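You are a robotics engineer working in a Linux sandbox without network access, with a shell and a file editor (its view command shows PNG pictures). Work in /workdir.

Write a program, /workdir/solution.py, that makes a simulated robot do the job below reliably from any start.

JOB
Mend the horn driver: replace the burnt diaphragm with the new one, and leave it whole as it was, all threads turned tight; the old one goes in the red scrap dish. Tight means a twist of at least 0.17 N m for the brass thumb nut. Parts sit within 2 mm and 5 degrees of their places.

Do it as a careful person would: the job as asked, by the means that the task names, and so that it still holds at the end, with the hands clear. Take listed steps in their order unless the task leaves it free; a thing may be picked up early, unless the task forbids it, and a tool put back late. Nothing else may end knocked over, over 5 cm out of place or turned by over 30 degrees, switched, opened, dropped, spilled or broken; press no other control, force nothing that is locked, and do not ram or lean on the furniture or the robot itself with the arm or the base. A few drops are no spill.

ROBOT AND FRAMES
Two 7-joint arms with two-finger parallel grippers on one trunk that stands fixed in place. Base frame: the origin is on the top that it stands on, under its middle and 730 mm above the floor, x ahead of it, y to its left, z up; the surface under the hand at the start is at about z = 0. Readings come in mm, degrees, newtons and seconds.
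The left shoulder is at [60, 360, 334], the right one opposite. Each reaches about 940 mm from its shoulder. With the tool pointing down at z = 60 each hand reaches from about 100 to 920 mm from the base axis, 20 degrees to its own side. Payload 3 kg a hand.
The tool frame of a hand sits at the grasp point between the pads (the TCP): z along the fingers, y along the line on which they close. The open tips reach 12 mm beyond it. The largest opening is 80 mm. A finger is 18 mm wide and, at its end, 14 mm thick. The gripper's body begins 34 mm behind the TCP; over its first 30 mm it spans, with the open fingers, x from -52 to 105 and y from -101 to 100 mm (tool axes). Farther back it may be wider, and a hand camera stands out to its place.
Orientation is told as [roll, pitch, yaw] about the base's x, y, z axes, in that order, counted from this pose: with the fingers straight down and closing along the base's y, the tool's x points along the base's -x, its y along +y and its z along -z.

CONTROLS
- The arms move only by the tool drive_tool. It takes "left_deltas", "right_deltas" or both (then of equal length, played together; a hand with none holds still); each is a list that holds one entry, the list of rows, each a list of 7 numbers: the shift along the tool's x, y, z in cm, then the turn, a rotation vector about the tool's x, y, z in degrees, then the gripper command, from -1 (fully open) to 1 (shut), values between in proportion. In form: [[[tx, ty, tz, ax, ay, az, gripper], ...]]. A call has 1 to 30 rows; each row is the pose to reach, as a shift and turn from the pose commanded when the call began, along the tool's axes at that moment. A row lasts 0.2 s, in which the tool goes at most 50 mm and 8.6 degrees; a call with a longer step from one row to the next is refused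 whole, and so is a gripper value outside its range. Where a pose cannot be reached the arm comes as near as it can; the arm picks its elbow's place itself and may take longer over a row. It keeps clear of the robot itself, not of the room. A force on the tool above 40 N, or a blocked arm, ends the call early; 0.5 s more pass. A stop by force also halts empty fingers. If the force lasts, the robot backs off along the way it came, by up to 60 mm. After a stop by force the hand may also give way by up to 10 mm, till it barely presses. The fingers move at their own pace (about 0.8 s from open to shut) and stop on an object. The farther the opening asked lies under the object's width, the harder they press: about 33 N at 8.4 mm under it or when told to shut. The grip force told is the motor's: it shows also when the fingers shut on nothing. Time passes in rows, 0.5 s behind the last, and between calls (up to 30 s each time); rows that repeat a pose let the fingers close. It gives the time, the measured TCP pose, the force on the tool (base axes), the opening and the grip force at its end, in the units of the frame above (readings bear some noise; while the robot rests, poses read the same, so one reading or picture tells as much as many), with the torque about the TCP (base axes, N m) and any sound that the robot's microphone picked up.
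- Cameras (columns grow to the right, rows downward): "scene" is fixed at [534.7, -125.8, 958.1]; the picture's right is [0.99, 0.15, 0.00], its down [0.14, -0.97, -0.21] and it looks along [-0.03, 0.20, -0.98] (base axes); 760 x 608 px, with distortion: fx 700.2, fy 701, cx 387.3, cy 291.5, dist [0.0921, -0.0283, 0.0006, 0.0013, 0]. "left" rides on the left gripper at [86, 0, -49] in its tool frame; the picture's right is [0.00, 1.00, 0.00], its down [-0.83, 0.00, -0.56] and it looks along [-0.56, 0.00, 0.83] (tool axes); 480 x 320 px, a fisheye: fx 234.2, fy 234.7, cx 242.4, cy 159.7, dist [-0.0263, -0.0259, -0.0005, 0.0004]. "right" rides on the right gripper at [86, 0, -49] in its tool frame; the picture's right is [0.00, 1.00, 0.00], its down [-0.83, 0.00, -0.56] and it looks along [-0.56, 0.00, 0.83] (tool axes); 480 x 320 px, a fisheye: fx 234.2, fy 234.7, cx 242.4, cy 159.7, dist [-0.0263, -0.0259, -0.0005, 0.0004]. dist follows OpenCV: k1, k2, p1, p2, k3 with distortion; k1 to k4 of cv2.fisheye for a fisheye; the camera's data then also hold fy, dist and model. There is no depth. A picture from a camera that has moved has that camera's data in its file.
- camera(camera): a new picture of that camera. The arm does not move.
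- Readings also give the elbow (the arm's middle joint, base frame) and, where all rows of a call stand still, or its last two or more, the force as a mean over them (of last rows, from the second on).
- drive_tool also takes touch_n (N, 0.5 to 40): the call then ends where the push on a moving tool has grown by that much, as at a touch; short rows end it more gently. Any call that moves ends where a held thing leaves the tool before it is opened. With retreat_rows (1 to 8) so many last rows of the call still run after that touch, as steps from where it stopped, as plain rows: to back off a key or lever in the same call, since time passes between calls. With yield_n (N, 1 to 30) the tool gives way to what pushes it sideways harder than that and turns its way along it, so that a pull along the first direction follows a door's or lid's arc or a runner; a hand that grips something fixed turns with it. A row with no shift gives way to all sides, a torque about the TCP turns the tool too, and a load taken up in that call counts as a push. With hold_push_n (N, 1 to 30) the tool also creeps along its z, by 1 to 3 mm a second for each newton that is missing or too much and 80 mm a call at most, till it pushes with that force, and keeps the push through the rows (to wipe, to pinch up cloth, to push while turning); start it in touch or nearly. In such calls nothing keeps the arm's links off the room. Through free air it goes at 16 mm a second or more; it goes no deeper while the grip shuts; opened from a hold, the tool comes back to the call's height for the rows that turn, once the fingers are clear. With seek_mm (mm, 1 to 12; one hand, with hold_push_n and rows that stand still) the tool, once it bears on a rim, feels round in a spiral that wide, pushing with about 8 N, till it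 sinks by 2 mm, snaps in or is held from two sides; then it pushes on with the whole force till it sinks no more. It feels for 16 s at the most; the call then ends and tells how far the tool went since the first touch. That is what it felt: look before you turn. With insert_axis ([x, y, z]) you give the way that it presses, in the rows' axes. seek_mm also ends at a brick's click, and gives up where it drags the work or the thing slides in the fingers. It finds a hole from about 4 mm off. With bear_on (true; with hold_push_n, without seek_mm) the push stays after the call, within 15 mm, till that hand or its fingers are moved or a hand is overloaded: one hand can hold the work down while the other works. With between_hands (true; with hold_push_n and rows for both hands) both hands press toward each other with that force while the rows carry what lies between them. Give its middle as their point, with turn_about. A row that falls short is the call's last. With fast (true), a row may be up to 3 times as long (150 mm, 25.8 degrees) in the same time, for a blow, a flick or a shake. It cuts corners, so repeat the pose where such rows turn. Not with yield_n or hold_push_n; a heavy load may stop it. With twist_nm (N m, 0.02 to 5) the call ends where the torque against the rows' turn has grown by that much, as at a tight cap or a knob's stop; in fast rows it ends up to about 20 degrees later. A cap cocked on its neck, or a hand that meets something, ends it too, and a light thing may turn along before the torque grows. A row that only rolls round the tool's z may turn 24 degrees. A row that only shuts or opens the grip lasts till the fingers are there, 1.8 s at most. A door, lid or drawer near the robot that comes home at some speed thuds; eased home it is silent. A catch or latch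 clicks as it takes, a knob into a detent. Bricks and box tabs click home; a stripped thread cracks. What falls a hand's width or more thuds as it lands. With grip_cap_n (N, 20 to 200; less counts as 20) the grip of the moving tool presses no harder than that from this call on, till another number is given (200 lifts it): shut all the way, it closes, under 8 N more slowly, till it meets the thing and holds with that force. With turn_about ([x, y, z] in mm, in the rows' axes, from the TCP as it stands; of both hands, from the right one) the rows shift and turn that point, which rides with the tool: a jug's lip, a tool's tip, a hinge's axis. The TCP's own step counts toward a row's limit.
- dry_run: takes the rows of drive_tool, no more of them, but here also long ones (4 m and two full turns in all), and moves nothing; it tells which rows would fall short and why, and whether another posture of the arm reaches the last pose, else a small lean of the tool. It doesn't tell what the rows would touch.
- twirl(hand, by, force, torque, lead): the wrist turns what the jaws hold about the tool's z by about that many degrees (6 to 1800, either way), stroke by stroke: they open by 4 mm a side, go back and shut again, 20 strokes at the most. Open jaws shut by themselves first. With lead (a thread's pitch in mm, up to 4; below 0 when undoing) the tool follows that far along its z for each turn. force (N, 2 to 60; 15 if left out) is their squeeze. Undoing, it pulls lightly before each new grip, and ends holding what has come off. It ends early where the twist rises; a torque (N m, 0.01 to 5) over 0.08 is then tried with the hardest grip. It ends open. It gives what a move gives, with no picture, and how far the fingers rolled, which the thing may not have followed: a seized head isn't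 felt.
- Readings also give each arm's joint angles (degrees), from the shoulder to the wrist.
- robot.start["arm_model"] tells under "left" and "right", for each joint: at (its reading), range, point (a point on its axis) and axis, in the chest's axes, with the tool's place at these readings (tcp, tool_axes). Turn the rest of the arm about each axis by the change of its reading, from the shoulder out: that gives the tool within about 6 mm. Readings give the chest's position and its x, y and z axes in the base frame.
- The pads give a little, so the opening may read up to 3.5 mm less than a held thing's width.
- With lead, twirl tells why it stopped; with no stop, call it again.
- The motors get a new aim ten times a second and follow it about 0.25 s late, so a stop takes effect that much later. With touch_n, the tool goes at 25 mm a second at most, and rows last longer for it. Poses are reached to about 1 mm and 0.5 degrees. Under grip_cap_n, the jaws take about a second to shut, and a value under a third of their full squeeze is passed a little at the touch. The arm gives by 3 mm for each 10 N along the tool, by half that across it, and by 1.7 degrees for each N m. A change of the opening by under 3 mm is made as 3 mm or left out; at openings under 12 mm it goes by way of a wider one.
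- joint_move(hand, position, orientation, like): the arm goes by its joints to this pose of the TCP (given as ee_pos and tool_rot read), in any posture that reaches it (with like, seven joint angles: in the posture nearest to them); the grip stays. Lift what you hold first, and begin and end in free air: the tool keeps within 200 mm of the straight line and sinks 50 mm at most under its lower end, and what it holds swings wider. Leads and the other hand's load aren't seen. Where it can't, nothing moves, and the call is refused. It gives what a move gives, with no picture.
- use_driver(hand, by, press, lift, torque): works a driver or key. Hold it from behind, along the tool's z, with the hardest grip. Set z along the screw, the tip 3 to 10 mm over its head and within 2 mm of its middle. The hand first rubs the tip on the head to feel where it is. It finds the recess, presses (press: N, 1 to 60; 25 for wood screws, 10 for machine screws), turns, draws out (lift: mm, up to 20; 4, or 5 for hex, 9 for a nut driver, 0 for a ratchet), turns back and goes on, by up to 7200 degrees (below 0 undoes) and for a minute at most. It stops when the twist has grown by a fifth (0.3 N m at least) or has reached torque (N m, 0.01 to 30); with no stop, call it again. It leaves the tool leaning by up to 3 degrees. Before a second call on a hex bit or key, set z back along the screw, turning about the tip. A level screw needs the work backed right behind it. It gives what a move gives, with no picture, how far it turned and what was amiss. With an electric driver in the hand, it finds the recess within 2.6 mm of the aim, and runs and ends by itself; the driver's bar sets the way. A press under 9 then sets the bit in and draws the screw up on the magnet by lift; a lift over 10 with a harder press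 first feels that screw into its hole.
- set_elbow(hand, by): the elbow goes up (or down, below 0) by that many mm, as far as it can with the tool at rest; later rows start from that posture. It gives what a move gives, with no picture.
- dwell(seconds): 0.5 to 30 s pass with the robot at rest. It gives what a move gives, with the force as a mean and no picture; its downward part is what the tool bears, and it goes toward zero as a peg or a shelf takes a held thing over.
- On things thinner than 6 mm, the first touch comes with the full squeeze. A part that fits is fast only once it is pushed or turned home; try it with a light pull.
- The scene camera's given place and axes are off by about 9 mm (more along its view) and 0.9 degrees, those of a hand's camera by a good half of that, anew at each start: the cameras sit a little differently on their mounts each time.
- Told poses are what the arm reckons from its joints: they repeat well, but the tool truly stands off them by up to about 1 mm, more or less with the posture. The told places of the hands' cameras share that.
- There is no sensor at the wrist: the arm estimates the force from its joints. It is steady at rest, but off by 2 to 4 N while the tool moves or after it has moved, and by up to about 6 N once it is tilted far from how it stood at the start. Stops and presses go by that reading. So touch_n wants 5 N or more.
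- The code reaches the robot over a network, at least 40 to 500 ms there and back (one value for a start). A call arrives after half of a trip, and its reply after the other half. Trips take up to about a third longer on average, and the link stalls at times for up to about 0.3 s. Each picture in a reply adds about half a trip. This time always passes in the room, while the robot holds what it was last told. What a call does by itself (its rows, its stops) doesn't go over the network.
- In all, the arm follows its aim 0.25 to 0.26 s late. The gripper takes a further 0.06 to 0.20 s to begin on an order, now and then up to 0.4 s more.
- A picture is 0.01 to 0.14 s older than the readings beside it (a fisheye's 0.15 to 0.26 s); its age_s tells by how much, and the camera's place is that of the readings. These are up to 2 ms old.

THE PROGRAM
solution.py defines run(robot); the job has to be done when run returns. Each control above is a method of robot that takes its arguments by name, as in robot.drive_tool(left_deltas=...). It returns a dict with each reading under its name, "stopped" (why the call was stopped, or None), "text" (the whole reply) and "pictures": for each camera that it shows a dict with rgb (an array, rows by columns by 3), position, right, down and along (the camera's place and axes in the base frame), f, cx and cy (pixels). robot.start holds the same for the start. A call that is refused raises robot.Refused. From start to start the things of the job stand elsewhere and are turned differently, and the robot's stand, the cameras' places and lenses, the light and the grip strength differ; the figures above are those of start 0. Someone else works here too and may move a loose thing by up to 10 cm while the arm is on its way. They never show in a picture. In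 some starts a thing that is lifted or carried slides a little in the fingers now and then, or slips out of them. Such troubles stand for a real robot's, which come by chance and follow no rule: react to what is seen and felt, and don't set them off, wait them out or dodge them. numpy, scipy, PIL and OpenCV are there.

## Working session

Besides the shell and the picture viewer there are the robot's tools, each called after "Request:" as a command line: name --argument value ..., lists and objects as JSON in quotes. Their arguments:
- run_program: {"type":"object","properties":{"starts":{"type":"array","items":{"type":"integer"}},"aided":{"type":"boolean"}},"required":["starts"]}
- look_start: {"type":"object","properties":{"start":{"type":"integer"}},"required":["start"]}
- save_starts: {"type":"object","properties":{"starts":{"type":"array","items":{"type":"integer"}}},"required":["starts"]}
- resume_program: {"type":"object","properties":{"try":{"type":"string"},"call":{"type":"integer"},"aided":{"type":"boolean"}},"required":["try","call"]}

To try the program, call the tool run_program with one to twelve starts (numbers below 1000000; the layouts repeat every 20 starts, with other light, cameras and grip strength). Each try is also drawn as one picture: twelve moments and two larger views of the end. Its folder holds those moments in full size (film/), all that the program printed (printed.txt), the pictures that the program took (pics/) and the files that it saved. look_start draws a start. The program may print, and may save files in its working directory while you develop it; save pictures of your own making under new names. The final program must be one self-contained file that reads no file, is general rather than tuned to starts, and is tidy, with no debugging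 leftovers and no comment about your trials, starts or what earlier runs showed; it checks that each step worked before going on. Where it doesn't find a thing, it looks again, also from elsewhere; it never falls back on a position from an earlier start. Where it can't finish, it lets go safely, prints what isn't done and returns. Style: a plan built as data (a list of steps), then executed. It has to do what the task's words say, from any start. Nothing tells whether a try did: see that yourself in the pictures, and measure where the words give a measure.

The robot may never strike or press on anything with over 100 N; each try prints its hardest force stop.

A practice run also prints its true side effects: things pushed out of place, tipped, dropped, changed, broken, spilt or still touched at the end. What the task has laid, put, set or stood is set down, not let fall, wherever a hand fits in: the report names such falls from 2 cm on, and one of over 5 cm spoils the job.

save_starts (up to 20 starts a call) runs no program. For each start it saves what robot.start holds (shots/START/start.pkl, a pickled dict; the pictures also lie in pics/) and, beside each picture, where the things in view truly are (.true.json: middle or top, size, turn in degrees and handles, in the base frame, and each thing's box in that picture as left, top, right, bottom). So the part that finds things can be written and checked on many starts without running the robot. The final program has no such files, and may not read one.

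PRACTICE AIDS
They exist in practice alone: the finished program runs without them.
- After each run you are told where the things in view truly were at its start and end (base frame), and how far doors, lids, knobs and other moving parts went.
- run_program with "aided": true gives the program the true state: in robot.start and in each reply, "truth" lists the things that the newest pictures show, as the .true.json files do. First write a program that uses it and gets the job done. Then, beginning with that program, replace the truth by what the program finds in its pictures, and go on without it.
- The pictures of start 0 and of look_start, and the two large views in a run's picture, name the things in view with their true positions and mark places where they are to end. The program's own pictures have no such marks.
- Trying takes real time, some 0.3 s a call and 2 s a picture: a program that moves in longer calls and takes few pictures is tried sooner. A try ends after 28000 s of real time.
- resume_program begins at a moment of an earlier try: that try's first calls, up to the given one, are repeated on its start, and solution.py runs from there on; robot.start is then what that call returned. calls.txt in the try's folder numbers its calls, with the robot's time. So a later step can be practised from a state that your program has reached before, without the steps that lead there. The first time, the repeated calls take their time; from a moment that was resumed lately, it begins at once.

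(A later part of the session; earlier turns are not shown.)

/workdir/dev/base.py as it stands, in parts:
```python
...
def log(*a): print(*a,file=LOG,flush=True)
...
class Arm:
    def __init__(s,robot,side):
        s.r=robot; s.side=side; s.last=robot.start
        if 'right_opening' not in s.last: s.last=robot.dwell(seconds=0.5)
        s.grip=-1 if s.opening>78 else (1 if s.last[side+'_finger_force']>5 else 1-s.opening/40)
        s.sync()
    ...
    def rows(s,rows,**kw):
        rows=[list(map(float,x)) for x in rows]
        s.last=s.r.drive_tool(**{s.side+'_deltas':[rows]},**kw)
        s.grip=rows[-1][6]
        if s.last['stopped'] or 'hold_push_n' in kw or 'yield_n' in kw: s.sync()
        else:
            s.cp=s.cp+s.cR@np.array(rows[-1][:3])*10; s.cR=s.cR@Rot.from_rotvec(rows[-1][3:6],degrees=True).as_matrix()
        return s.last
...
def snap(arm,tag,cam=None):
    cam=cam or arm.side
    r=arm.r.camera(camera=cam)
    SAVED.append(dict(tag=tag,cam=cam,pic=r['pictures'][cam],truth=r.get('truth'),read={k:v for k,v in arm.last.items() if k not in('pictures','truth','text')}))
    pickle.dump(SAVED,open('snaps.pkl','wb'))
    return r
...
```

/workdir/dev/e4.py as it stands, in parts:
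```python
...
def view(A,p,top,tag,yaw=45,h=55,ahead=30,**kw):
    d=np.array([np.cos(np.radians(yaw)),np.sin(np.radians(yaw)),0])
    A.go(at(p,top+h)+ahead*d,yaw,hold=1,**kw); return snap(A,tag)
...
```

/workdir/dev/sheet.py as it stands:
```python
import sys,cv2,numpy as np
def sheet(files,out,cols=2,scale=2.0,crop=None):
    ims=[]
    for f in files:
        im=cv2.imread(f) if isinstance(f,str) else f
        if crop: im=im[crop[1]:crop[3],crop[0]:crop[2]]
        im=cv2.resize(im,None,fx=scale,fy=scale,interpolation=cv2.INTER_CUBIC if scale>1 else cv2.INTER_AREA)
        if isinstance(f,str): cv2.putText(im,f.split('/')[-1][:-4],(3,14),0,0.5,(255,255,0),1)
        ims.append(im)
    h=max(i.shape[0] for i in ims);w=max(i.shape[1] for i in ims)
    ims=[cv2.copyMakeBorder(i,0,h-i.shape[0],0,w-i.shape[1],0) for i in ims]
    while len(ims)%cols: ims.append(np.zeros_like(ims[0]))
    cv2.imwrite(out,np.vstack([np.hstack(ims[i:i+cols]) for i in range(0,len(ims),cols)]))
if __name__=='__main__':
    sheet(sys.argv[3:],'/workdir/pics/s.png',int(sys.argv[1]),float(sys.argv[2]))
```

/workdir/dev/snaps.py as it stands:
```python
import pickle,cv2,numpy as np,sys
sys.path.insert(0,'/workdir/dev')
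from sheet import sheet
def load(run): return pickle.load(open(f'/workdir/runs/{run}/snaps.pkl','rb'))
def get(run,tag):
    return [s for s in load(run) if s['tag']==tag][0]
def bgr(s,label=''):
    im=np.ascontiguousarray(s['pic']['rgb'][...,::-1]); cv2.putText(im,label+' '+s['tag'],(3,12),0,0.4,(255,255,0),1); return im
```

View /workdir/pics/s.png

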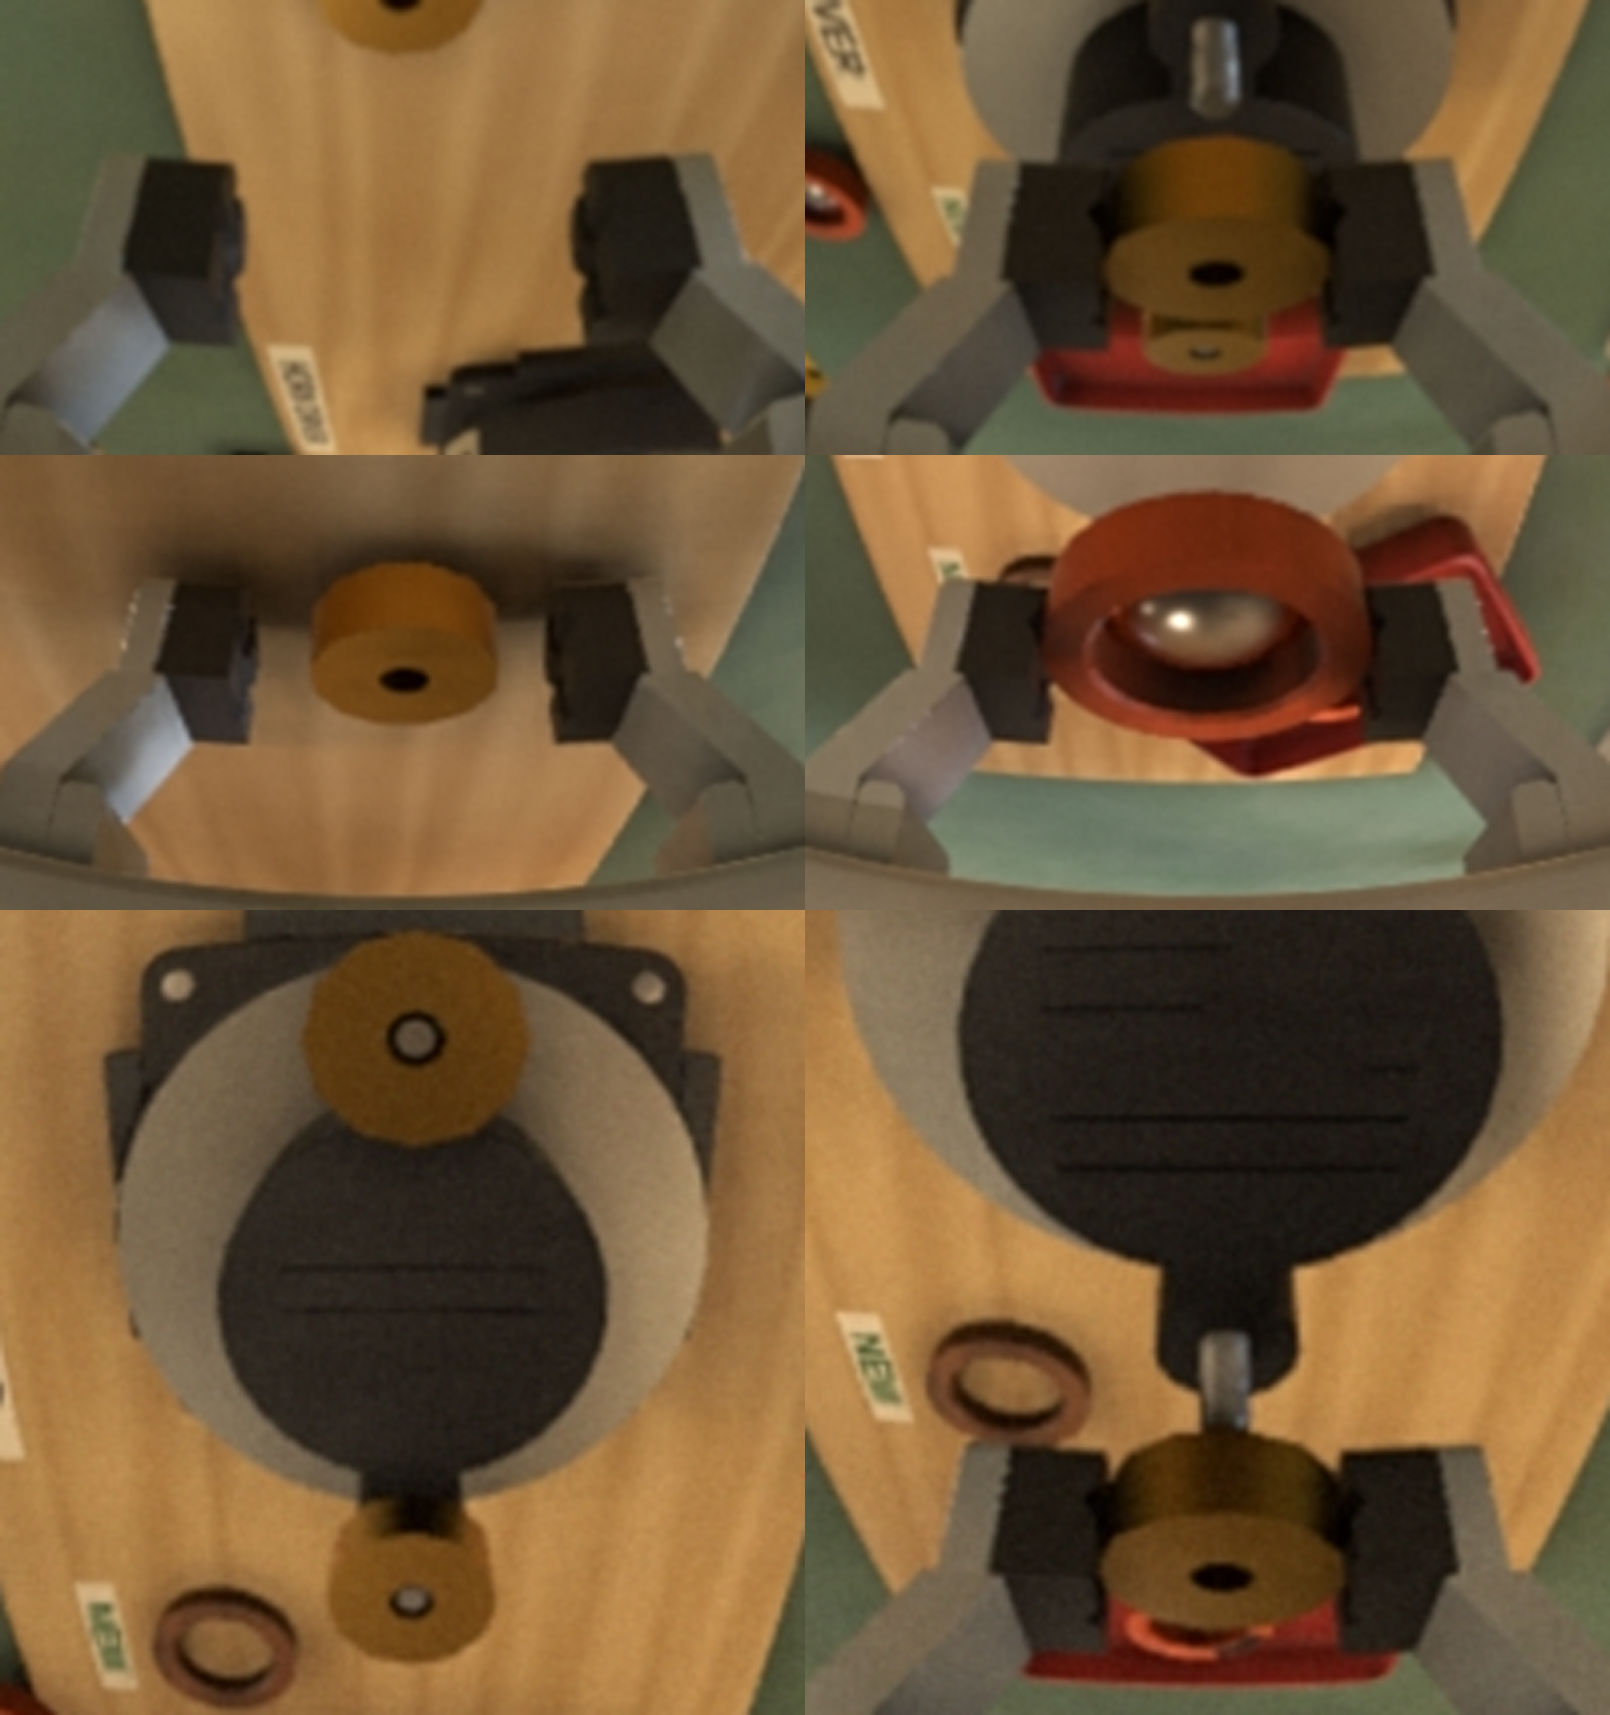

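```bash
cd /workdir/dev; cat > vis0.py <<'EOF'
import numpy as np, cv2
from scipy.spatial.transform import Rotation
from scipy.optimize import least_squares
DOWN=np.diag([-1.,1.,-1.])
def rot(r,p,y): return Rotation.from_euler('xyz',[r,p,y],degrees=True).as_matrix()
class View:
    def __init__(s,snap,mount):
        pic=snap['pic']; s.pic=pic; s.mount=mount; s.tag=snap['tag']
        s.rgb=cv2.GaussianBlur(pic['rgb'].astype(np.float32),(0,0),0.6)
        L=np.log(s.rgb+5)
        s.ch={'red':L[...,0]-L[...,1],'yellow':L[...,1]-L[...,2],'light':np.log(s.rgb.mean(2)+5)}
        s.ch['warm']=s.ch['red']+s.ch['yellow']
        s.axes=np.array([pic['right'],pic['down'],pic['along']],float).T
        s.axes=Rotation.from_matrix(s.axes).as_matrix()
        s.tp=np.array(snap['read']['right_ee_pos']); s.tR=rot(*snap['read']['right_tool_rot'])@DOWN; s.opening=snap['read']['right_opening']
    def frame(s,mount=None):
        m=s.mount if mount is None else mount
        return s.pic['position']+s.axes@m[:3], s.axes@Rotation.from_rotvec(m[3:],degrees=True).as_matrix()
    def project(s,P,mount=None):
        c,A=s.frame(mount); q=(P-c)@A; p=s.pic; k=p['dist']
        r=np.hypot(q[...,0],q[...,1])+1e-9; t=np.arctan2(r,q[...,2]); t2=t*t
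        g=t*(1+t2*(k[0]+t2*(k[1]+t2*(k[2]+t2*k[3]))))/r
        return np.stack([p['cx']+p['f']*g*q[...,0],p['cy']+p['fy']*g*q[...,1]],-1)
def sample(img,uv):
    uv=uv.astype(np.float32)
    return cv2.remap(img,uv[...,0],uv[...,1],cv2.INTER_LINEAR,borderMode=cv2.BORDER_REPLICATE)
def place(pose):
    return np.array(pose[:3]), Rotation.from_rotvec([pose[4],pose[5],0],degrees=True).as_matrix()@rot(0,0,pose[3])
def hidden(P,eye,solids):
    out=np.zeros(len(P),bool); d=eye-P
    for x,y,r,z0,z1 in solids:
        t0=np.clip((z0-P[:,2])/d[:,2],0,1); t1=np.clip((z1-P[:,2])/d[:,2],0,1)
        o=P[:,:2]-[x,y]; t=np.clip(-(o*d[:,:2]).sum(1)/((d[:,:2]**2).sum(1)+1e-9),t0,t1)
        out|=(np.linalg.norm(o+t[:,None]*d[:,:2],axis=1)<r)&(P[:,2]<z1-0.5)
    return out
def contour(model,eye):
    out=[]
    for i,(x,y,r,z,side,ch,sign) in enumerate(model['rims']):
        n=int(np.clip(r*2.5,20,90)); a=np.arange(n)*2*np.pi/n
        N=np.stack([np.cos(a),np.sin(a),0*a],1); P=np.array([x,y,z])+r*N
        near=((eye-P)*N).sum(1)>0
        keep={'all':near|True,'near':near,'far':~near}[side]&~hidden(P+N*0.8,eye,model.get('solids',[]))
        out.append((P[keep],N[keep],ch,sign,i))
    return out
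def edges(view,model,pose,reach,mount=None):
    t,R=place(pose); eye=R.T@(view.frame(mount)[0]-t); res=[]
    for P,N,ch,sign,idx in contour(model,eye):
        if not len(P): continue
        W=P@R.T+t; uv=view.project(W,mount)
        T=view.project(W+np.cross([0,0,.1],N)@R.T,mount)-uv; T/=np.linalg.norm(T,axis=1)[:,None]
        n=T[:,::-1]*[1,-1]; n*=np.sign(((view.project(W+.1*N@R.T,mount)-uv)*n).sum(1))[:,None]
        ok=(uv[:,0]>25)&(uv[:,0]<455)&(uv[:,1]>3)&(uv[:,1]<model.get('rows',222))
        if not ok.any(): continue
        P,N,uv,n,T=P[ok],N[ok],uv[ok],n[ok],T[ok]
        s=np.arange(-reach-3,reach+3.01,.5)
        prof=lambda img:sum(sample(img,uv[:,None]+n[:,None]*s[None,:,None]+k*T[:,None]) for k in(-1,0,1))/3
        c=prof(view.rgb); g=np.zeros(c.shape[:2]); g[:,1:-1]=np.linalg.norm(c[:,2:]-c[:,:-2],axis=2)
        if ch:
            f=prof(view.ch[ch]); h=np.zeros(f.shape); h[:,2:-2]=sign*(f[:,:-4]-f[:,4:])
        else: h=g/60
        k=np.argmax(h*np.exp(-.5*(s/(reach*.8))**2)*(abs(s)<=reach),1); rows=np.arange(len(k))
        strength=h[rows,k]; k=np.clip(k,5,len(s)-6)
        k=k+np.argmax(g[rows[:,None],k[:,None]+np.arange(-2,3)],1)-2
        w=g[rows[:,None],k[:,None]+np.arange(-2,3)]; w=(w-w.min(1)[:,None])+1e-6
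        d=s[k]+(w*np.arange(-2,3)*.5).sum(1)/w.sum(1)
        res.append(dict(P=P,N=N,uv=uv+n*d[:,None],n=n,w=np.clip(strength/.15,0,1)*(strength>.05),d=d,idx=np.full(len(P),idx)))
    if not res: return None
    return {k:np.concatenate([r[k] for r in res]) for k in res[0]}
def fit(views,model,pose,free,reaches=(8,5,3,2,2),calib=False):
    pose=np.array(pose,float); free=list(free)
    for reach in reaches:
        E=[(v,edges(v,model,pose,reach)) for v in views]; E=[(v,e) for v,e in E if e]
        def resid(x):
            p=pose.copy(); p[free]+=x[:len(free)]; t,R=place(p)
            m=views[0].mount+x[len(free):] if calib else None
            return np.concatenate([((v.project(e['P']@R.T+t,m)-e['uv'])*e['n']).sum(1)*e['w'] for v,e in E]+[x*.01])
        x=least_squares(resid,np.zeros(len(free)+6*calib),loss='cauchy',f_scale=reach/4,diff_step=None,max_nfev=12).x
        pose[free]+=x[:len(free)]
        if calib: views[0].mount+=x[len(free):]
    E=[e for e in (edges(v,model,pose,2) for v in views) if e]
    return pose,np.concatenate([(abs(e['d'])<1)&(e['w']>0) for e in E]).mean()
def draw(view,model,pose,scale=2.5,reach=3):
    im=cv2.resize(view.pic['rgb'][...,::-1],None,fx=scale,fy=scale,interpolation=cv2.INTER_CUBIC)
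    e=edges(view,model,pose,reach)
    if e:
      for uv,n,d,w in zip(e['uv'],e['n'],e['d'],e['w']):
        cv2.circle(im,tuple(np.round((uv-n*d+.5)*scale-.5).astype(int)),1,(0,255,0) if abs(d)<1 and w>0 else (255,0,255),-1)
    cv2.putText(im,view.tag,(3,14),0,.5,(255,255,0),1)
    return im
def dims(views,model,pose,which):
    """free radius/height/position of single rims"""
    t,R=place(pose); out={}
    for idx in which:
        E=[(v,edges(v,model,pose,4)) for v in views]; E=[(v,{k:a[e['idx']==idx] for k,a in e.items()}) for v,e in E if e]
        def resid(x): return np.concatenate([((v.project((e['P']+e['N']*x[0]+x[1:4])@R.T+t)-e['uv'])*e['n']).sum(1)*e['w'] for v,e in E]+[x*.05])
        x=least_squares(resid,np.zeros(4),loss='cauchy',f_scale=.7).x; m=model['rims'][idx]
        out[idx]=np.round([m[0]+x[1],m[1]+x[2],m[2]+x[0],m[3]+x[3]],2)
    return out
EOF
cat > cal1.py <<'EOF'
from snaps import *; from vis0 import *
np.set_printoptions(suppress=True,precision=2,linewidth=170)
def nutrims(x): return [(x,0,12.2,93,'far','yellow',1),(x,0,12.2,79,'near','yellow',1),(x,0,3.1,93,'all','light',-1)]
SOL=[(0,0,49,13,55),(0,0,27,55,79),(-39,0,8,55,79),(39,0,8,55,79),(-39,0,12,79,93),(39,0,12,79,93)]
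NUTS=dict(rims=nutrims(-39)+nutrims(39),solids=SOL)
FULL=dict(rims=NUTS['rims']+[(0,0,49,55,'far','warm',-1),(0,0,49,55,'near','light',1),(0,0,27,79,'far','light',-1),(0,0,27,55,'near','light',-1)]+[(x,y,2.7,14,'all','light',1) for x in(-43,43) for y in(-43,43)],solids=SOL)
runs=['004_start0','004_start12','005_start2','005_start5','005_start9','005_start14','005_start7','005_start18']
if __name__=='__main__':
  M={}
  for r in runs:
    S=load(r); mount=np.zeros(6); V=[View(s,mount) for s in S if s['tag'].startswith('cal')]
    pose=[417.3,7,0,45,0,0]
    pose,q=fit(V,NUTS,pose,[0,1,3],(16,12,8,5,3,2),calib=True); print(r,pose,q,mount)
    pose,q=fit(V,NUTS,pose,[0,1,2,3],(3,2),calib=True); print('   zfree',pose,q,mount)
    pose[2]=0; pose,q=fit(V,NUTS,pose,[0,1,3],(3,2),calib=True)
    M[r]=mount.copy()
    d=dims(V,FULL,pose,range(14)); M[r+'d']=np.array(list(d.values()))
  pickle.dump(M,open('mounts.pkl','wb'))
  D=np.array([M[r+'d'] for r in runs]); print(np.c_[np.median(D,0),D.std(0)])
  sheet([draw(v,FULL,pose,1.3) for v in V[1:]],'/workdir/pics/s.png',3,1)
EOF
time python3 cal1.py
```

```text
004_start0 [417.62   7.7    0.    44.71   0.     0.  ] 0.7936507936507936 [-3.89  1.53  0.86 -0.16  0.34 -0.03]
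   zfree [417.61   7.7    1.18  44.7    0.     0.  ] 0.7893217893217893 [-3.9   2.49 -0.13 -0.03  0.34 -0.03]
004_start12 [417.65   6.99   0.    45.12   0.     0.  ] 0.7614285714285715 [ 0.12 -0.61 -2.42  0.05  0.62  0.29]
   zfree [417.64   6.97   1.39  45.14   0.     0.  ] 0.7971428571428572 [ 0.18  0.75 -3.66  0.27  0.59  0.26]
005_start2 [417.78   6.87   0.    44.06   0.     0.  ] 0.7069219440353461 [-4.08  0.37 13.41  0.26 -0.67  0.54]
   zfree [417.8    6.87  -1.24  44.53   0.     0.  ] 0.7165932452276065 [-4.02 -0.31 14.52  0.26 -0.59  0.04]
005_start5 [416.72   6.83   0.    44.47   0.     0.  ] 0.804630969609262 [-0.9  -0.36  2.55 -0.82  0.15  0.27]
   zfree [416.71   6.82   0.34  44.47   0.     0.  ] 0.8147612156295224 [-0.89 -0.02  2.25 -0.77  0.15  0.27]
005_start9 [417.45   6.89   0.    45.09   0.     0.  ] 0.8023088023088023 [-2.16 -2.74  6.03 -0.17  0.56  0.11]
   zfree [417.45   6.89   0.65  45.1    0.     0.  ] 0.8138528138528138 [-2.18 -2.2   5.46 -0.1   0.57  0.1 ]
005_start14 [417.01   6.39   0.    44.7    0.     0.  ] 0.7914285714285715 [ -1.06   0.49 -10.99   0.25   0.03   0.16]
   zfree [417.01   6.38   0.64  44.73   0.     0.  ] 0.8 [ -1.1    1.2  -11.54   0.38   0.05   0.13]
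005_start7 [417.35   6.82   0.    44.79   0.     0.  ] 0.7387518142235123 [-1.98  0.98  7.75 -0.29  0.14  0.  ]
   zfree [417.34   6.82   0.38  44.79   0.     0.  ] 0.7489114658925979 [-2.    1.37  7.39 -0.23  0.15  0.02]
005_start18 [416.87   7.14   0.    45.44   0.     0.  ] 0.7688953488372093 [-4.35  1.77  9.29  0.08  0.31 -0.27]
   zfree [416.85   7.12   0.6   45.45   0.     0.  ] 0.7805232558139535 [-4.35  2.39  8.8   0.2   0.3  -0.27]
[[-38.95   0.    12.23  93.07   0.04   0.02   0.05   0.21]
 [-39.02   0.05  11.79  81.85   0.11   0.03   0.13   0.49]
 [-39.03   0.     3.26  92.92   0.05   0.01   0.02   0.18]
 [ 38.94   0.    12.18  92.92   0.03   0.04   0.05   0.16]
 [ 39.28   0.03  11.68  81.22   0.17   0.07   0.11   0.51]
 [ 38.97   0.     3.25  92.91   0.02   0.02   0.03   0.12]
 [ -0.07   0.07  48.2   54.45   0.06   0.04   0.12   0.26]
 [ -0.33   0.12  47.95  56.36   0.56   0.11   0.38   0.95]
 [ -0.09   0.01  26.84  78.48   0.04   0.04   0.06   0.17]
 [  0.03   0.06  26.81  54.86   0.04   0.07   0.09   0.75]
 [-44.09 -43.81   2.77  17.79   0.12   0.21   0.05   0.52]
 [-44.16  44.22   2.65  17.81   0.17   0.17   0.09   0.66]
 [ 43.88 -43.89   2.74  17.84   0.16   0.27   0.08   0.91]
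 [ 44.09  44.25   2.74  16.64   0.19   0.28   0.07   0.7 ]]
real	0m17.736s
user	0m17.485s
sys	0m0.256s
```

View /workdir/pics/s.png

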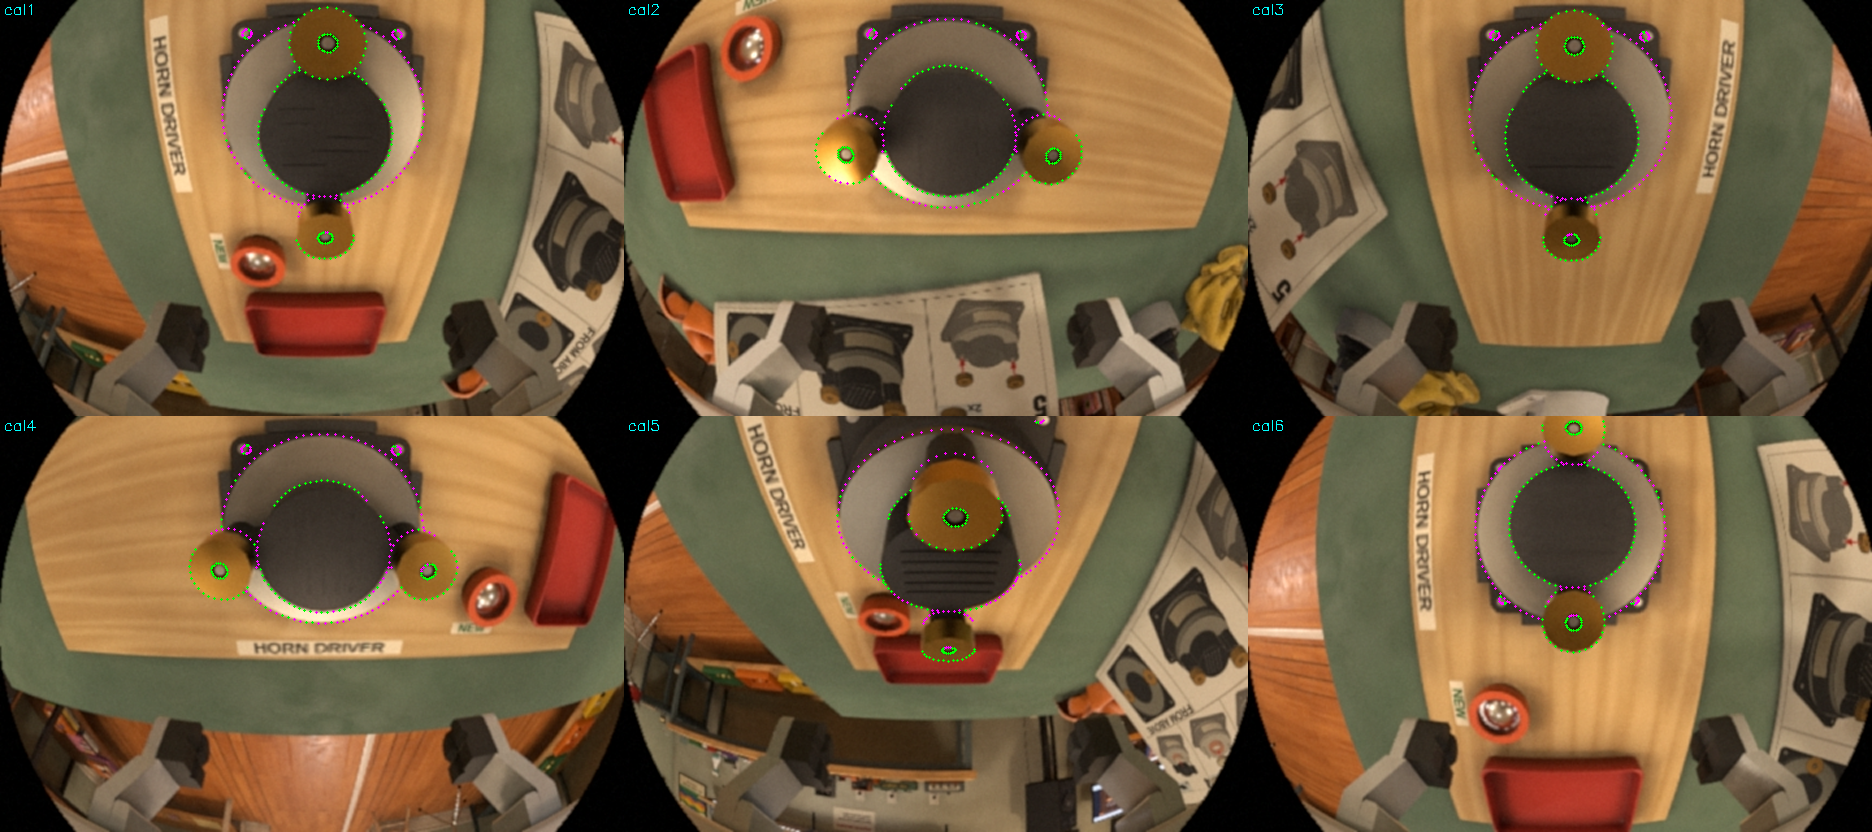

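```bash
cd /workdir/dev; cat > cal2.py <<'EOF'
from snaps import *; from vis0 import *
np.set_printoptions(suppress=True,precision=2,linewidth=170)
def nutrims(x): return [(x,0,12.2,93,'far','yellow',1),(x,0,3.25,93,'all','light',-1)]
SOL=[(0,0,48,13,55),(0,0,27,55,79),(-39,0,8,55,79),(39,0,8,55,79),(-39,0,12,79,93),(39,0,12,79,93)]
MAG=[(0,0,48.1,54.7,'far','warm',-1),(0,0,48.1,54.7,'near','light',1)]+[(x,y,2.75,17.5,'all','light',1) for x in(-44,44) for y in(-44,44)]
NUTS=dict(rims=nutrims(-39)+nutrims(39),solids=SOL)
FULL=dict(rims=NUTS['rims']+[(0,0,26.85,78.7,'far','light',-1)]+MAG,solids=SOL)
runs=['005_start2','005_start5','005_start9','005_start14','005_start7','005_start18']
def tr(s,name,near=None):
    c=[t for t in s['truth'] if name in t['name'] and 'centre' in t]
    return c[0] if near is None else min(c,key=lambda t:np.linalg.norm(np.array(t['centre'][:2])-near[:2]))
if __name__=='__main__':
  M={}; out={}
  for r in runs:
    S=load(r); mount=pickle.load(open('mounts.pkl','rb'))[r]; V=[View(s,mount) for s in S if s['tag'].startswith('cal')]
    pose,q=fit(V,FULL,[417.3,7,0,45,0,0],[0,1,2,3],(5,3,3,2,2),calib=True); M[r]=mount.copy(); print(r,pose[:4],round(q,2),mount)
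    G={s['tag']:s for s in S}; vv=lambda *t:[View(G[k],mount) for k in t]
    def rec(k,d): out.setdefault(k,[]).append(np.array(list(d.values())))
    m=dict(rims=MAG+[(0,0,14,55,'all','light',-1),(0,0,11,53,'all','light',1)],solids=SOL[:1]); V=vv('empty view','empty view2')
    p,q=fit(V,m,[417,6,0,45,0,0],[0,1,2,3],(6,4,2,2)); print('  empty',p[:4],round(q,2),tr(G['empty view'],'magnet')['centre']); rec('empty',dims(V,m,p,[0,6,7]))
    m=dict(rims=[(0,0,22,17,'far','red',1),(0,0,22,6,'near','red',1),(0,0,15,17,'all',None,1)]); V=vv('new v1','new v2','new v3'); t=tr(G['new v1'],'new dia'); c=t['centre']; k=t['tilt']*.707*(t['tilt']>4)
    p,q=fit(V,m,[c[0]-k*.15,c[1]+k*.15,c[2]-8.5,0,k,k],[0,1,2,4,5],(8,6,4,2,2)); print('  new',p,round(q,2),c,t['tilt']); rec('new',dims(V,m,p,[0,1,2]))
    if r=='005_start2': ims=[draw(v,m,p,1.3) for v in V]
    m=dict(rims=[(0,0,20.5,12,'far','warm',-1),(0,0,20.5,3,'near','warm',-1)]); V=vv('pad parked','pad view back','pad at back'); c=tr(G['pad view back'],'pad')['centre']
    p,q=fit(V,m,[c[0],c[1],9,0,0,0],[0,1,2],(6,4,2,2)); print('  pad',p[:3],round(q,2),c); rec('pad',dims(V,m,p,[0,1]))
    if r=='005_start2': ims+=[draw(V[1],m,p,1.3)]
    sol=[(0,0,27,0,24),(-39,0,8.5,0,24),(39,0,8.5,0,24),(-31,0,8,0,24),(31,0,8,0,24)]
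    m=dict(rims=[(0,0,27,24,'far','light',-1),(0,0,27,0,'near','light',-1)]+[k for x in(-39,39) for k in((x,0,9,24,'far','light',-1),(x,0,9,0,'near','light',-1),(x,0,3.7,24,'all','light',-1))],solids=sol); V=vv('cover view back','pad parked','pad view back'); c=tr(G['cover view back'],'cover')['centre']
    p,q=fit(V,m,[c[0],c[1],9,45,0,0],[0,1,2,3],(6,4,2,2)); print('  cover',p[:4],round(q,2),c); rec('cover',dims(V,m,p,range(8)))
    if r=='005_start2': ims+=[draw(V[0],m,p,1.3)]
    m=dict(rims=[(0,0,12.2,14,'far','yellow',1),(0,0,3.25,14,'all','light',-1),(0,0,12.2,2,'near','yellow',1)],rows=290); V=vv('n1 parked','n1 view back','n1 at back'); c=tr(G['n1 view back'],'nut',np.array([222,-117]))['centre']
    p,q=fit(V,m,[c[0],c[1],9,0,0,0],[0,1,2],(6,4,2,2)); print('  nut',p[:3],round(q,2),c); rec('nut',dims(V,m,p,range(3)))
    if r=='005_start2': ims+=[draw(V[1],m,p,1.3)]
  pickle.dump(M,open('mounts2.pkl','wb'))
  for k,D in out.items(): D=np.array(D); print(k); print(np.c_[np.median(D,0),D.std(0)])
  sheet(ims,'/workdir/pics/s.png',3,1)
EOF
time python3 cal2.py
```

```text
005_start2 [417.79   6.9   -0.55  43.91] 0.81 [-4.18 -0.1  14.01  0.16 -0.62  0.69]
  empty [417.27   5.74  -0.6   44.42] 0.77 [417.0, 6.0, 51.0]
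  new [630.89  49.43   4.69   0.    20.18  20.79] 0.78 [633.0, 47.0, 13.0] 31
  pad [ 364.9  -130.42    7.1 ] 0.68 [364.0, -130.0, 15.0]
  cover [298.46 -62.55   7.84  44.08] 0.62 [297.0, -64.0, 21.0]
  nut [ 222.55 -118.12    8.48] 0.74 [222.0, -118.0, 16.0]
005_start5 [416.67   6.83   0.41  44.89] 0.91 [-1.03  0.04  2.04 -0.79  0.28 -0.18]
  empty [416.67   6.96   0.74  45.09] 0.85 [417.0, 7.0, 51.0]
  new [625.91  35.7    2.35   0.     5.08   4.66] 0.81 [627.0, 35.0, 10.0] 7
  pad [ 362.82 -131.28    8.79] 0.61 [364.0, -131.0, 15.0]
  cover [293.84 -61.13   9.71  45.16] 0.8 [295.0, -61.0, 21.0]
  nut [ 221.46 -117.27    9.94] 0.77 [222.0, -117.0, 16.0]
005_start9 [417.45   6.9    0.76  45.29] 0.93 [-2.06 -2.    5.23 -0.06  0.55 -0.13]
  empty [417.69   6.89   0.92  45.61] 0.91 [418.0, 7.0, 51.0]
  new [566.94  33.49  10.03   0.     2.21  -0.83] 0.84 [567.0, 33.0, 18.0] 2
  pad [ 364.26 -131.3     8.39] 0.79 [363.0, -131.0, 15.0]
  cover [296.34 -64.93  10.27  45.51] 0.79 [296.0, -64.0, 21.0]
  nut [ 222.25 -116.55   10.47] 0.8 [222.0, -116.0, 16.0]
005_start14 [417.     6.39   0.53  45.01] 0.89 [ -1.1    0.72 -11.47   0.17   0.11  -0.16]
  empty [417.35   6.11   0.5   45.19] 0.85 [417.0, 7.0, 51.0]
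  new [628.2   62.96   9.61   0.    -0.66  -1.8 ] 0.82 [628.0, 63.0, 18.0] 0
  pad [ 364.27 -129.92    7.77] 0.71 [364.0, -130.0, 15.0]
  cover [296.76 -64.21   9.48  47.62] 0.81 [297.0, -64.0, 21.0]
  nut [ 221.88 -116.03    9.66] 0.77 [222.0, -116.0, 16.0]
005_start7 [417.29   6.83   0.39  44.83] 0.83 [-2.02  1.17  7.35 -0.37  0.16  0.01]
  empty [416.75   6.04   0.45  45.33] 0.83 [417.0, 6.0, 51.0]
  new [599.02 -10.47   1.03   0.     1.12  -2.89] 0.74 [598.0, -10.0, 9.0] 0
  pad [ 365.29 -131.15    7.76] 0.72 [364.0, -131.0, 15.0]
  cover [296.52 -63.02   9.19  45.41] 0.71 [297.0, -63.0, 21.0]
  nut [ 223.17 -117.66    9.09] 0.77 [223.0, -118.0, 16.0]
005_start18 [416.8    7.14   0.5   45.19] 0.88 [-4.1   2.26  8.77  0.15  0.14 -0.04]
  empty [417.2    7.43   1.34  45.75] 0.83 [418.0, 7.0, 51.0]
  new [541.16  60.56  11.32   0.     0.18  -0.88] 0.78 [541.0, 60.0, 19.0] 0
  pad [ 363.85 -130.18    8.62] 0.66 [364.0, -131.0, 15.0]
  cover [295.69 -62.88   9.86  45.46] 0.75 [296.0, -63.0, 21.0]
  nut [ 221.98 -117.59    9.94] 0.65 [222.0, -118.0, 16.0]
empty
[[-0.05  0.01 48.09 54.75  0.1   0.05  0.16  0.3 ]
 [ 0.16 -0.26 13.6  53.19  0.14  0.11  0.1   0.53]
 [ 0.    0.   11.   53.    0.    0.    0.    0.  ]]
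new
[[-0.05  0.04 22.02 17.04  0.05  0.03  0.09  0.14]
 [ 0.04  0.   21.41  3.81  0.07  0.24  0.32  1.25]
 [ 0.15 -0.09 15.38 16.44  0.09  0.16  0.25  0.2 ]]
pad
[[-0.47 -0.52 20.05 13.    0.46  0.55  0.17  0.87]
 [-0.9  -0.82 19.95  4.76  0.2   0.23  0.27  0.44]]
cover
[[ -0.34  -0.31  26.66  24.26   0.15   0.05   0.07   0.07]
 [ -0.29  -0.29  26.88   0.28   0.34   1.07   0.68   0.85]
 [-39.03  -0.22   8.89  24.48   0.21   0.11   0.12   0.22]
 [-39.1   -0.14   8.66   0.11   0.1    0.7    0.2    0.99]
 [-39.11  -0.26   3.19  24.46   0.06   0.18   0.08   0.21]
 [ 38.41  -0.36   8.74  24.66   0.08   0.1    0.08   0.19]
 [ 39.28   0.8    8.79  -0.84   1.6    1.74   0.66   1.86]
 [ 38.33  -0.35   3.08  24.7    0.15   0.09   0.06   0.15]]
nut
[[-0.31 -0.32 12.1  14.28  0.09  0.09  0.02  0.1 ]
 [-0.26 -0.28  3.03 14.25  0.11  0.12  0.04  0.13]
 [-0.61 -0.61 11.69  3.81  0.15  0.2   0.2   0.22]]
real	0m9.982s
user	0m12.750s
sys	0m0.305s
```

View /workdir/pics/s.png

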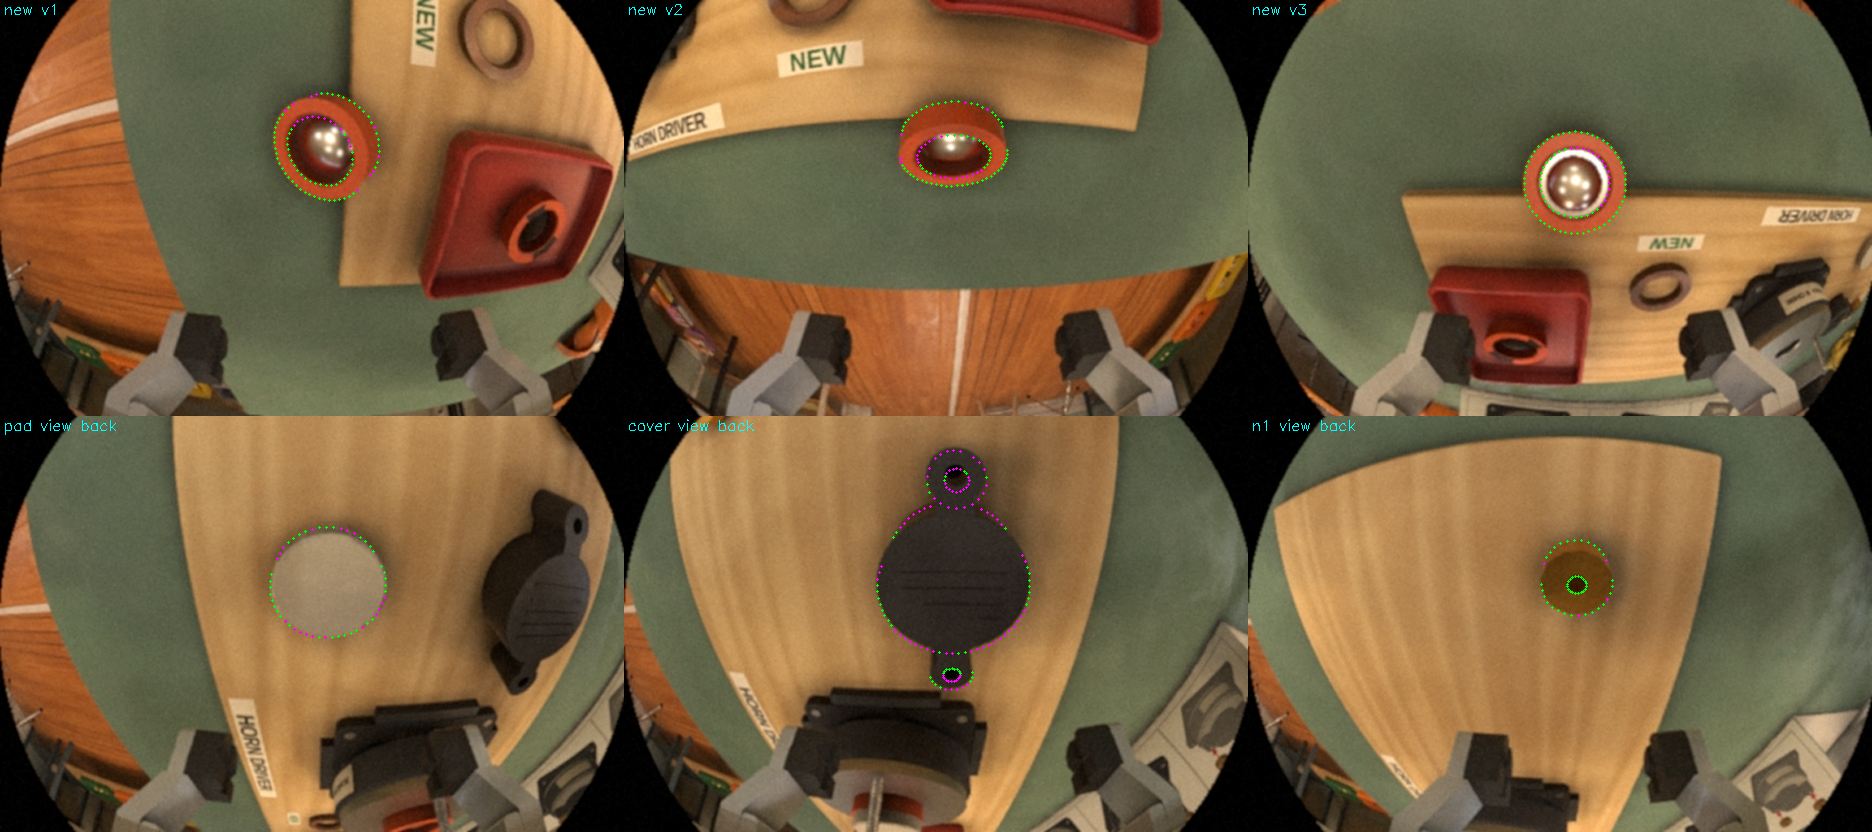

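```bash
cd /workdir; for s in 2 5 9 14 7 18; do echo -n "$s: "; grep -h 'down exp' runs/005_start$s/log.txt | awk '{printf "%s %s/%s  ", $1,$4,$11}' | tr -d ']'; grep -h ' offset' runs/005_start$s/log.txt | sed 's/{.*tilt/ t/;s/, .foot.*//' | tr -s ' ' | tr '\n' ' '; echo; done
cd dev; cat > cal3.py <<'EOF'
from cal2 import *
M=pickle.load(open('mounts2.pkl','rb'))
def inhand(v,m,p0,free):
    c=v.tp+v.tR@[0,0,p0]
    p,q=fit([v],m,[*c,45,0,0],free,(10,6,4,2,2)); n=v.tR.T@place(p)[1][:,2]
    return np.r_[v.tR.T@(p[:3]-v.tp),np.degrees(n[:2]),q],p
NUT=dict(rims=[(0,0,12.15,14,'far','yellow',1),(0,0,3.15,14,'all','light',-1),(0,0,12.15,2.5,'near','yellow',1),(0,0,12.15,14,'near',None,1)],rows=300)
DIA=dict(rims=[(0,0,22,17,'far','red',1),(0,0,22,5,'near','red',1),(0,0,15.4,17,'all',None,1)],rows=300)
ims=[]
for r in runs:
    G={s['tag']:s for s in load(r)}; print(r)
    for tag,m,z in (('n0 held over',NUT,14.5),('n1 held over',NUT,14.5),('burnt held',DIA,19.5),('new held over',DIA,20)):
        v=View(G[tag],M[r]); t=tr(G[tag],{'n0':'nut','n1':'nut','bu':'burnt','ne':'new dia'}[tag[:2]],v.tp)
        a,p=inhand(v,m,z,[0,1,2]); b,p=inhand(v,m,z,[0,1,2,4,5])
        print('  ',tag,a[[0,1,2,5]],b,'true',v.tR.T@(t['centre']-v.tp)+[0,0,t['size'][2]/2],t['tilt'])
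        if r in runs[:2]: ims.append(draw(v,m,p,3)[540:,450:1020])
    # finger tip edge
    o=[]
    for tag in ('cal0','n0 parked','pad parked'):
        v=View(G[tag],M[r])
        for sg in(-1,1):
            zs=np.arange(6,18,.1); P=np.array([[[9,sg*(v.opening/2+y),z] for z in zs] for y in (4,5,6,7,8)])@v.tR.T+v.tp
            f=sample(v.rgb,v.project(P)).mean(0).mean(1); g=np.gradient(cv2.GaussianBlur(f[None],(0,0),2)[0]); o.append(zs[g.argmax()])
    print('   tips',np.array(o))
sheet(ims,'/workdir/pics/s.png',4,0.8)
EOF
python3 cal3.py
```

```text
2: n0 23.5/23.8  n1 23.5/24.2  cover 30.0/30.5  pad 25.0/25.0  burnt 32.5/32.6  new offset [ 0.2 0.1 -16.6] t': 0 pad offset [-0.5 0.1 -9.4] t': 0 cover offset [ 0.2 0.6 -7.7] t': 0 n0 offset [-0.2 0.4 -6.6] t': 0 n1 offset [ 0.2 0.1 -7.4] t': 0 
5: n0 23.5/23.5  n1 23.5/23.8  cover 30.0/29.8  pad 25.0/25.0  burnt 32.5/31.9  new offset [ 0.5 -0.4 -10.7] t': 0 pad offset [ -0.4 -0.4 -10. ] t': 0 cover offset [-0.2 -0.7 -9. ] t': 0 n0 offset [ 0.3 0.2 -7.4] t': 0 n1 offset [ 0.5 0.2 -7.1] t': 2 
9: n0 23.5/24.2  n1 23.5/23.4  cover 30.0/29.7  pad 25.0/25.5  burnt 32.5/31.4  new offset [ 0.3 -0.4 -10.9] t': 2 pad offset [ 0.2 -0.2 -11.2] t': 0 cover offset [ 0.4 0.2 -8.7] t': 0 n0 offset [ 0.1 0.6 -7.3] t': 0 n1 offset [ 0.4 0.6 -7.8] t': 1 
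14: n0 23.5/24.1  n1 23.5/22.9  cover 30.0/32.0  pad 25.0/25.1  burnt 32.5/32.9  new offset [ -0.1 0.2 -11.8] t': 0 pad offset [ 0.2 0.1 -10.6] t': 0 cover offset [ 0.3 -0.1 -8.4] t': 0 n0 offset [ 0.1 0.3 -8.5] t': 0 n1 offset [-0.6 0.4 -7.3] t': 0 
7: n0 23.5/23.8  n1 23.5/22.6  cover 30.0/30.6  pad 25.0/25.0  burnt 32.5/33.1  new offset [ -0.2 -0.2 -12.2] t': 0 pad offset [ 0.1 -0.2 -9.5] t': 0 cover offset [-1. -0.8 -9.4] t': 0 n0 offset [ 0. -0.5 -6.8] t': 1 n1 offset [ 0.5 0.6 -7.3] t': 1 
18: n0 23.5/24.1  n1 23.5/23.9  cover 30.0/29.8  pad 25.0/24.8  burnt 32.5/32.5  new offset [ 123.3 53.4 -105.5] t': 0 pad offset [ -1.2 -0.4 -10.8] t': 0 cover offset [ 0.1 0.1 -9.5] t': 0 n0 offset [ 0.9 0.7 -7.9] t': 0 n1 offset [-0.7 0.3 -7.6] t': 0 
005_start2
   n0 held over [-2.93 -0.85 14.96  0.67] [-4.01 -0.98 15.3   2.    0.72  0.81] true [-0.12  0.39 13.6 ] 0
   n1 held over [ 0.47 -0.78 14.71  0.79] [ 0.41 -0.8  14.73  0.12  0.03  0.79] true [-0.21 -0.07 14.4 ] 0
   burnt held [-1.82 -0.67 20.08  0.54] [-2.71 -2.17 18.55  5.86  5.93  0.51] true [-0.23 -0.25 19.2 ] 0
   new held over [ 8.62 -0.13 15.48  0.39] [-1.63 -0.77 20.89 13.38  0.43  0.46] true [-0.13 -0.01 25.1 ] 0
   tips [11.2  9.8 10.5 10.  10.7  9.9]
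005_start5
   n0 held over [-2.56  0.29 14.32  0.84] [-3.21  0.52 14.54  1.25 -1.14  0.86] true [-0.38 -0.07 14.4 ] 0
   n1 held over [ 0.23  0.26 13.18  0.83] [-0.39  0.69 13.4   0.93 -1.4   0.84] true [-0.5  -0.24 14.1 ] 2
   burnt held [-3.07  0.95 20.71  0.51] [-0.49  0.64 19.32 -3.02  0.24  0.59] true [ 0.39 -0.02 18.7 ] 0
   new held over [-0.59  0.23 18.88  0.57] [-2.68  0.44 20.13  3.66 -0.19  0.52] true [-0.04 -0.62 19.2 ] 0
   tips [9.3 8.8 9.  8.8 9.2 9. ]
005_start9
   n0 held over [-1.52  0.3  14.33  0.79] [-2.15  0.46 14.46  1.54 -0.7   0.79] true [-0.51  0.35 14.3 ] 0
   n1 held over [-0.38 -0.08 13.16  0.73] [-2.08  0.01 13.74  1.76 -0.09  0.79] true [-0.69  0.13 14.8 ] 1
   burnt held [-2.52  0.34 19.8   0.46] [-0.35 -0.01 18.6  -2.69 -0.3   0.57] true [ 0.96  0.46 18.  ] 0
   new held over [-1.54 -0.26 20.07  0.53] [-2.54 -1.54 17.4   9.24  4.42  0.52] true [ 0.13 -0.5  19.4 ] 2
   tips [8.5 8.6 8.6 8.7 8.3 8.5]
005_start14
   n0 held over [-1.    0.09 15.43  0.81] [-3.98  0.21 17.03  2.76 -0.21  0.87] true [-0.33  0.14 15.5 ] 0
   n1 held over [-2.05  0.18 15.45  0.89] [-3.6   0.26 16.18  2.03 -0.23  0.9 ] true [ 0.14  0.71 14.3 ] 0
   burnt held [-1.83 -0.   20.17  0.6 ] [-1.61 -0.7  20.74 -1.23  3.13  0.65] true [ 0.58  0.03 20.  ] 0
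   new held over [-2.39 -0.01 21.39  0.59] [-1.63  0.29 20.72 -0.55 -0.78  0.61] true [-0.05  0.17 20.3 ] 0
   tips [8.7 8.6 8.4 8.3 8.6 8.5]
005_start7
   n0 held over [-3.46 -0.44 15.42  0.67] [-4.2  -0.39 15.38  3.17  0.06  0.78] true [ 0.36 -0.4  13.8 ] 1
   n1 held over [-0.55 -0.69 13.48  0.7 ] [-4.05 -1.   14.38  5.4   1.    0.56] true [-0.78  0.06 14.3 ] 1
   burnt held [-3.64 -0.37 22.74  0.53] [-1.43 -0.73 21.44 -3.01  0.43  0.56] true [ 0.04 -0.57 20.8 ] 0
   new held over [-0.97 -0.45 20.47  0.49] [-3.48  0.72 22.38  2.5  -3.85  0.51] true [ 0.28  0.02 20.7 ] 0
   tips [9.3 9.1 8.8 8.7 9.2 9. ]
005_start18
   n0 held over [-4.23  0.46 15.35  0.69] [-5.19  0.56 15.52  2.75 -0.05  0.8 ] true [-1.13 -0.16 14.9 ] 0
   n1 held over [ 0.8   0.58 12.93  0.73] [-3.65  0.17 14.06  6.42  1.82  0.55] true [ 0.29  0.69 14.6 ] 0
   burnt held [-3.22  1.03 20.99  0.46] [-1.1   0.76 19.81 -2.83 -0.15  0.53] true [ 0.05  0.51 19.7 ] 0
   new held over [ 3.34 -0.83 18.88  0.18] [ 6.72 -1.5  18.43 -6.63  1.24  0.17] true [-124.86  -49.64  114.  ] 0
   tips [8.  8.2 7.8 8.  7.8 8. ]
```

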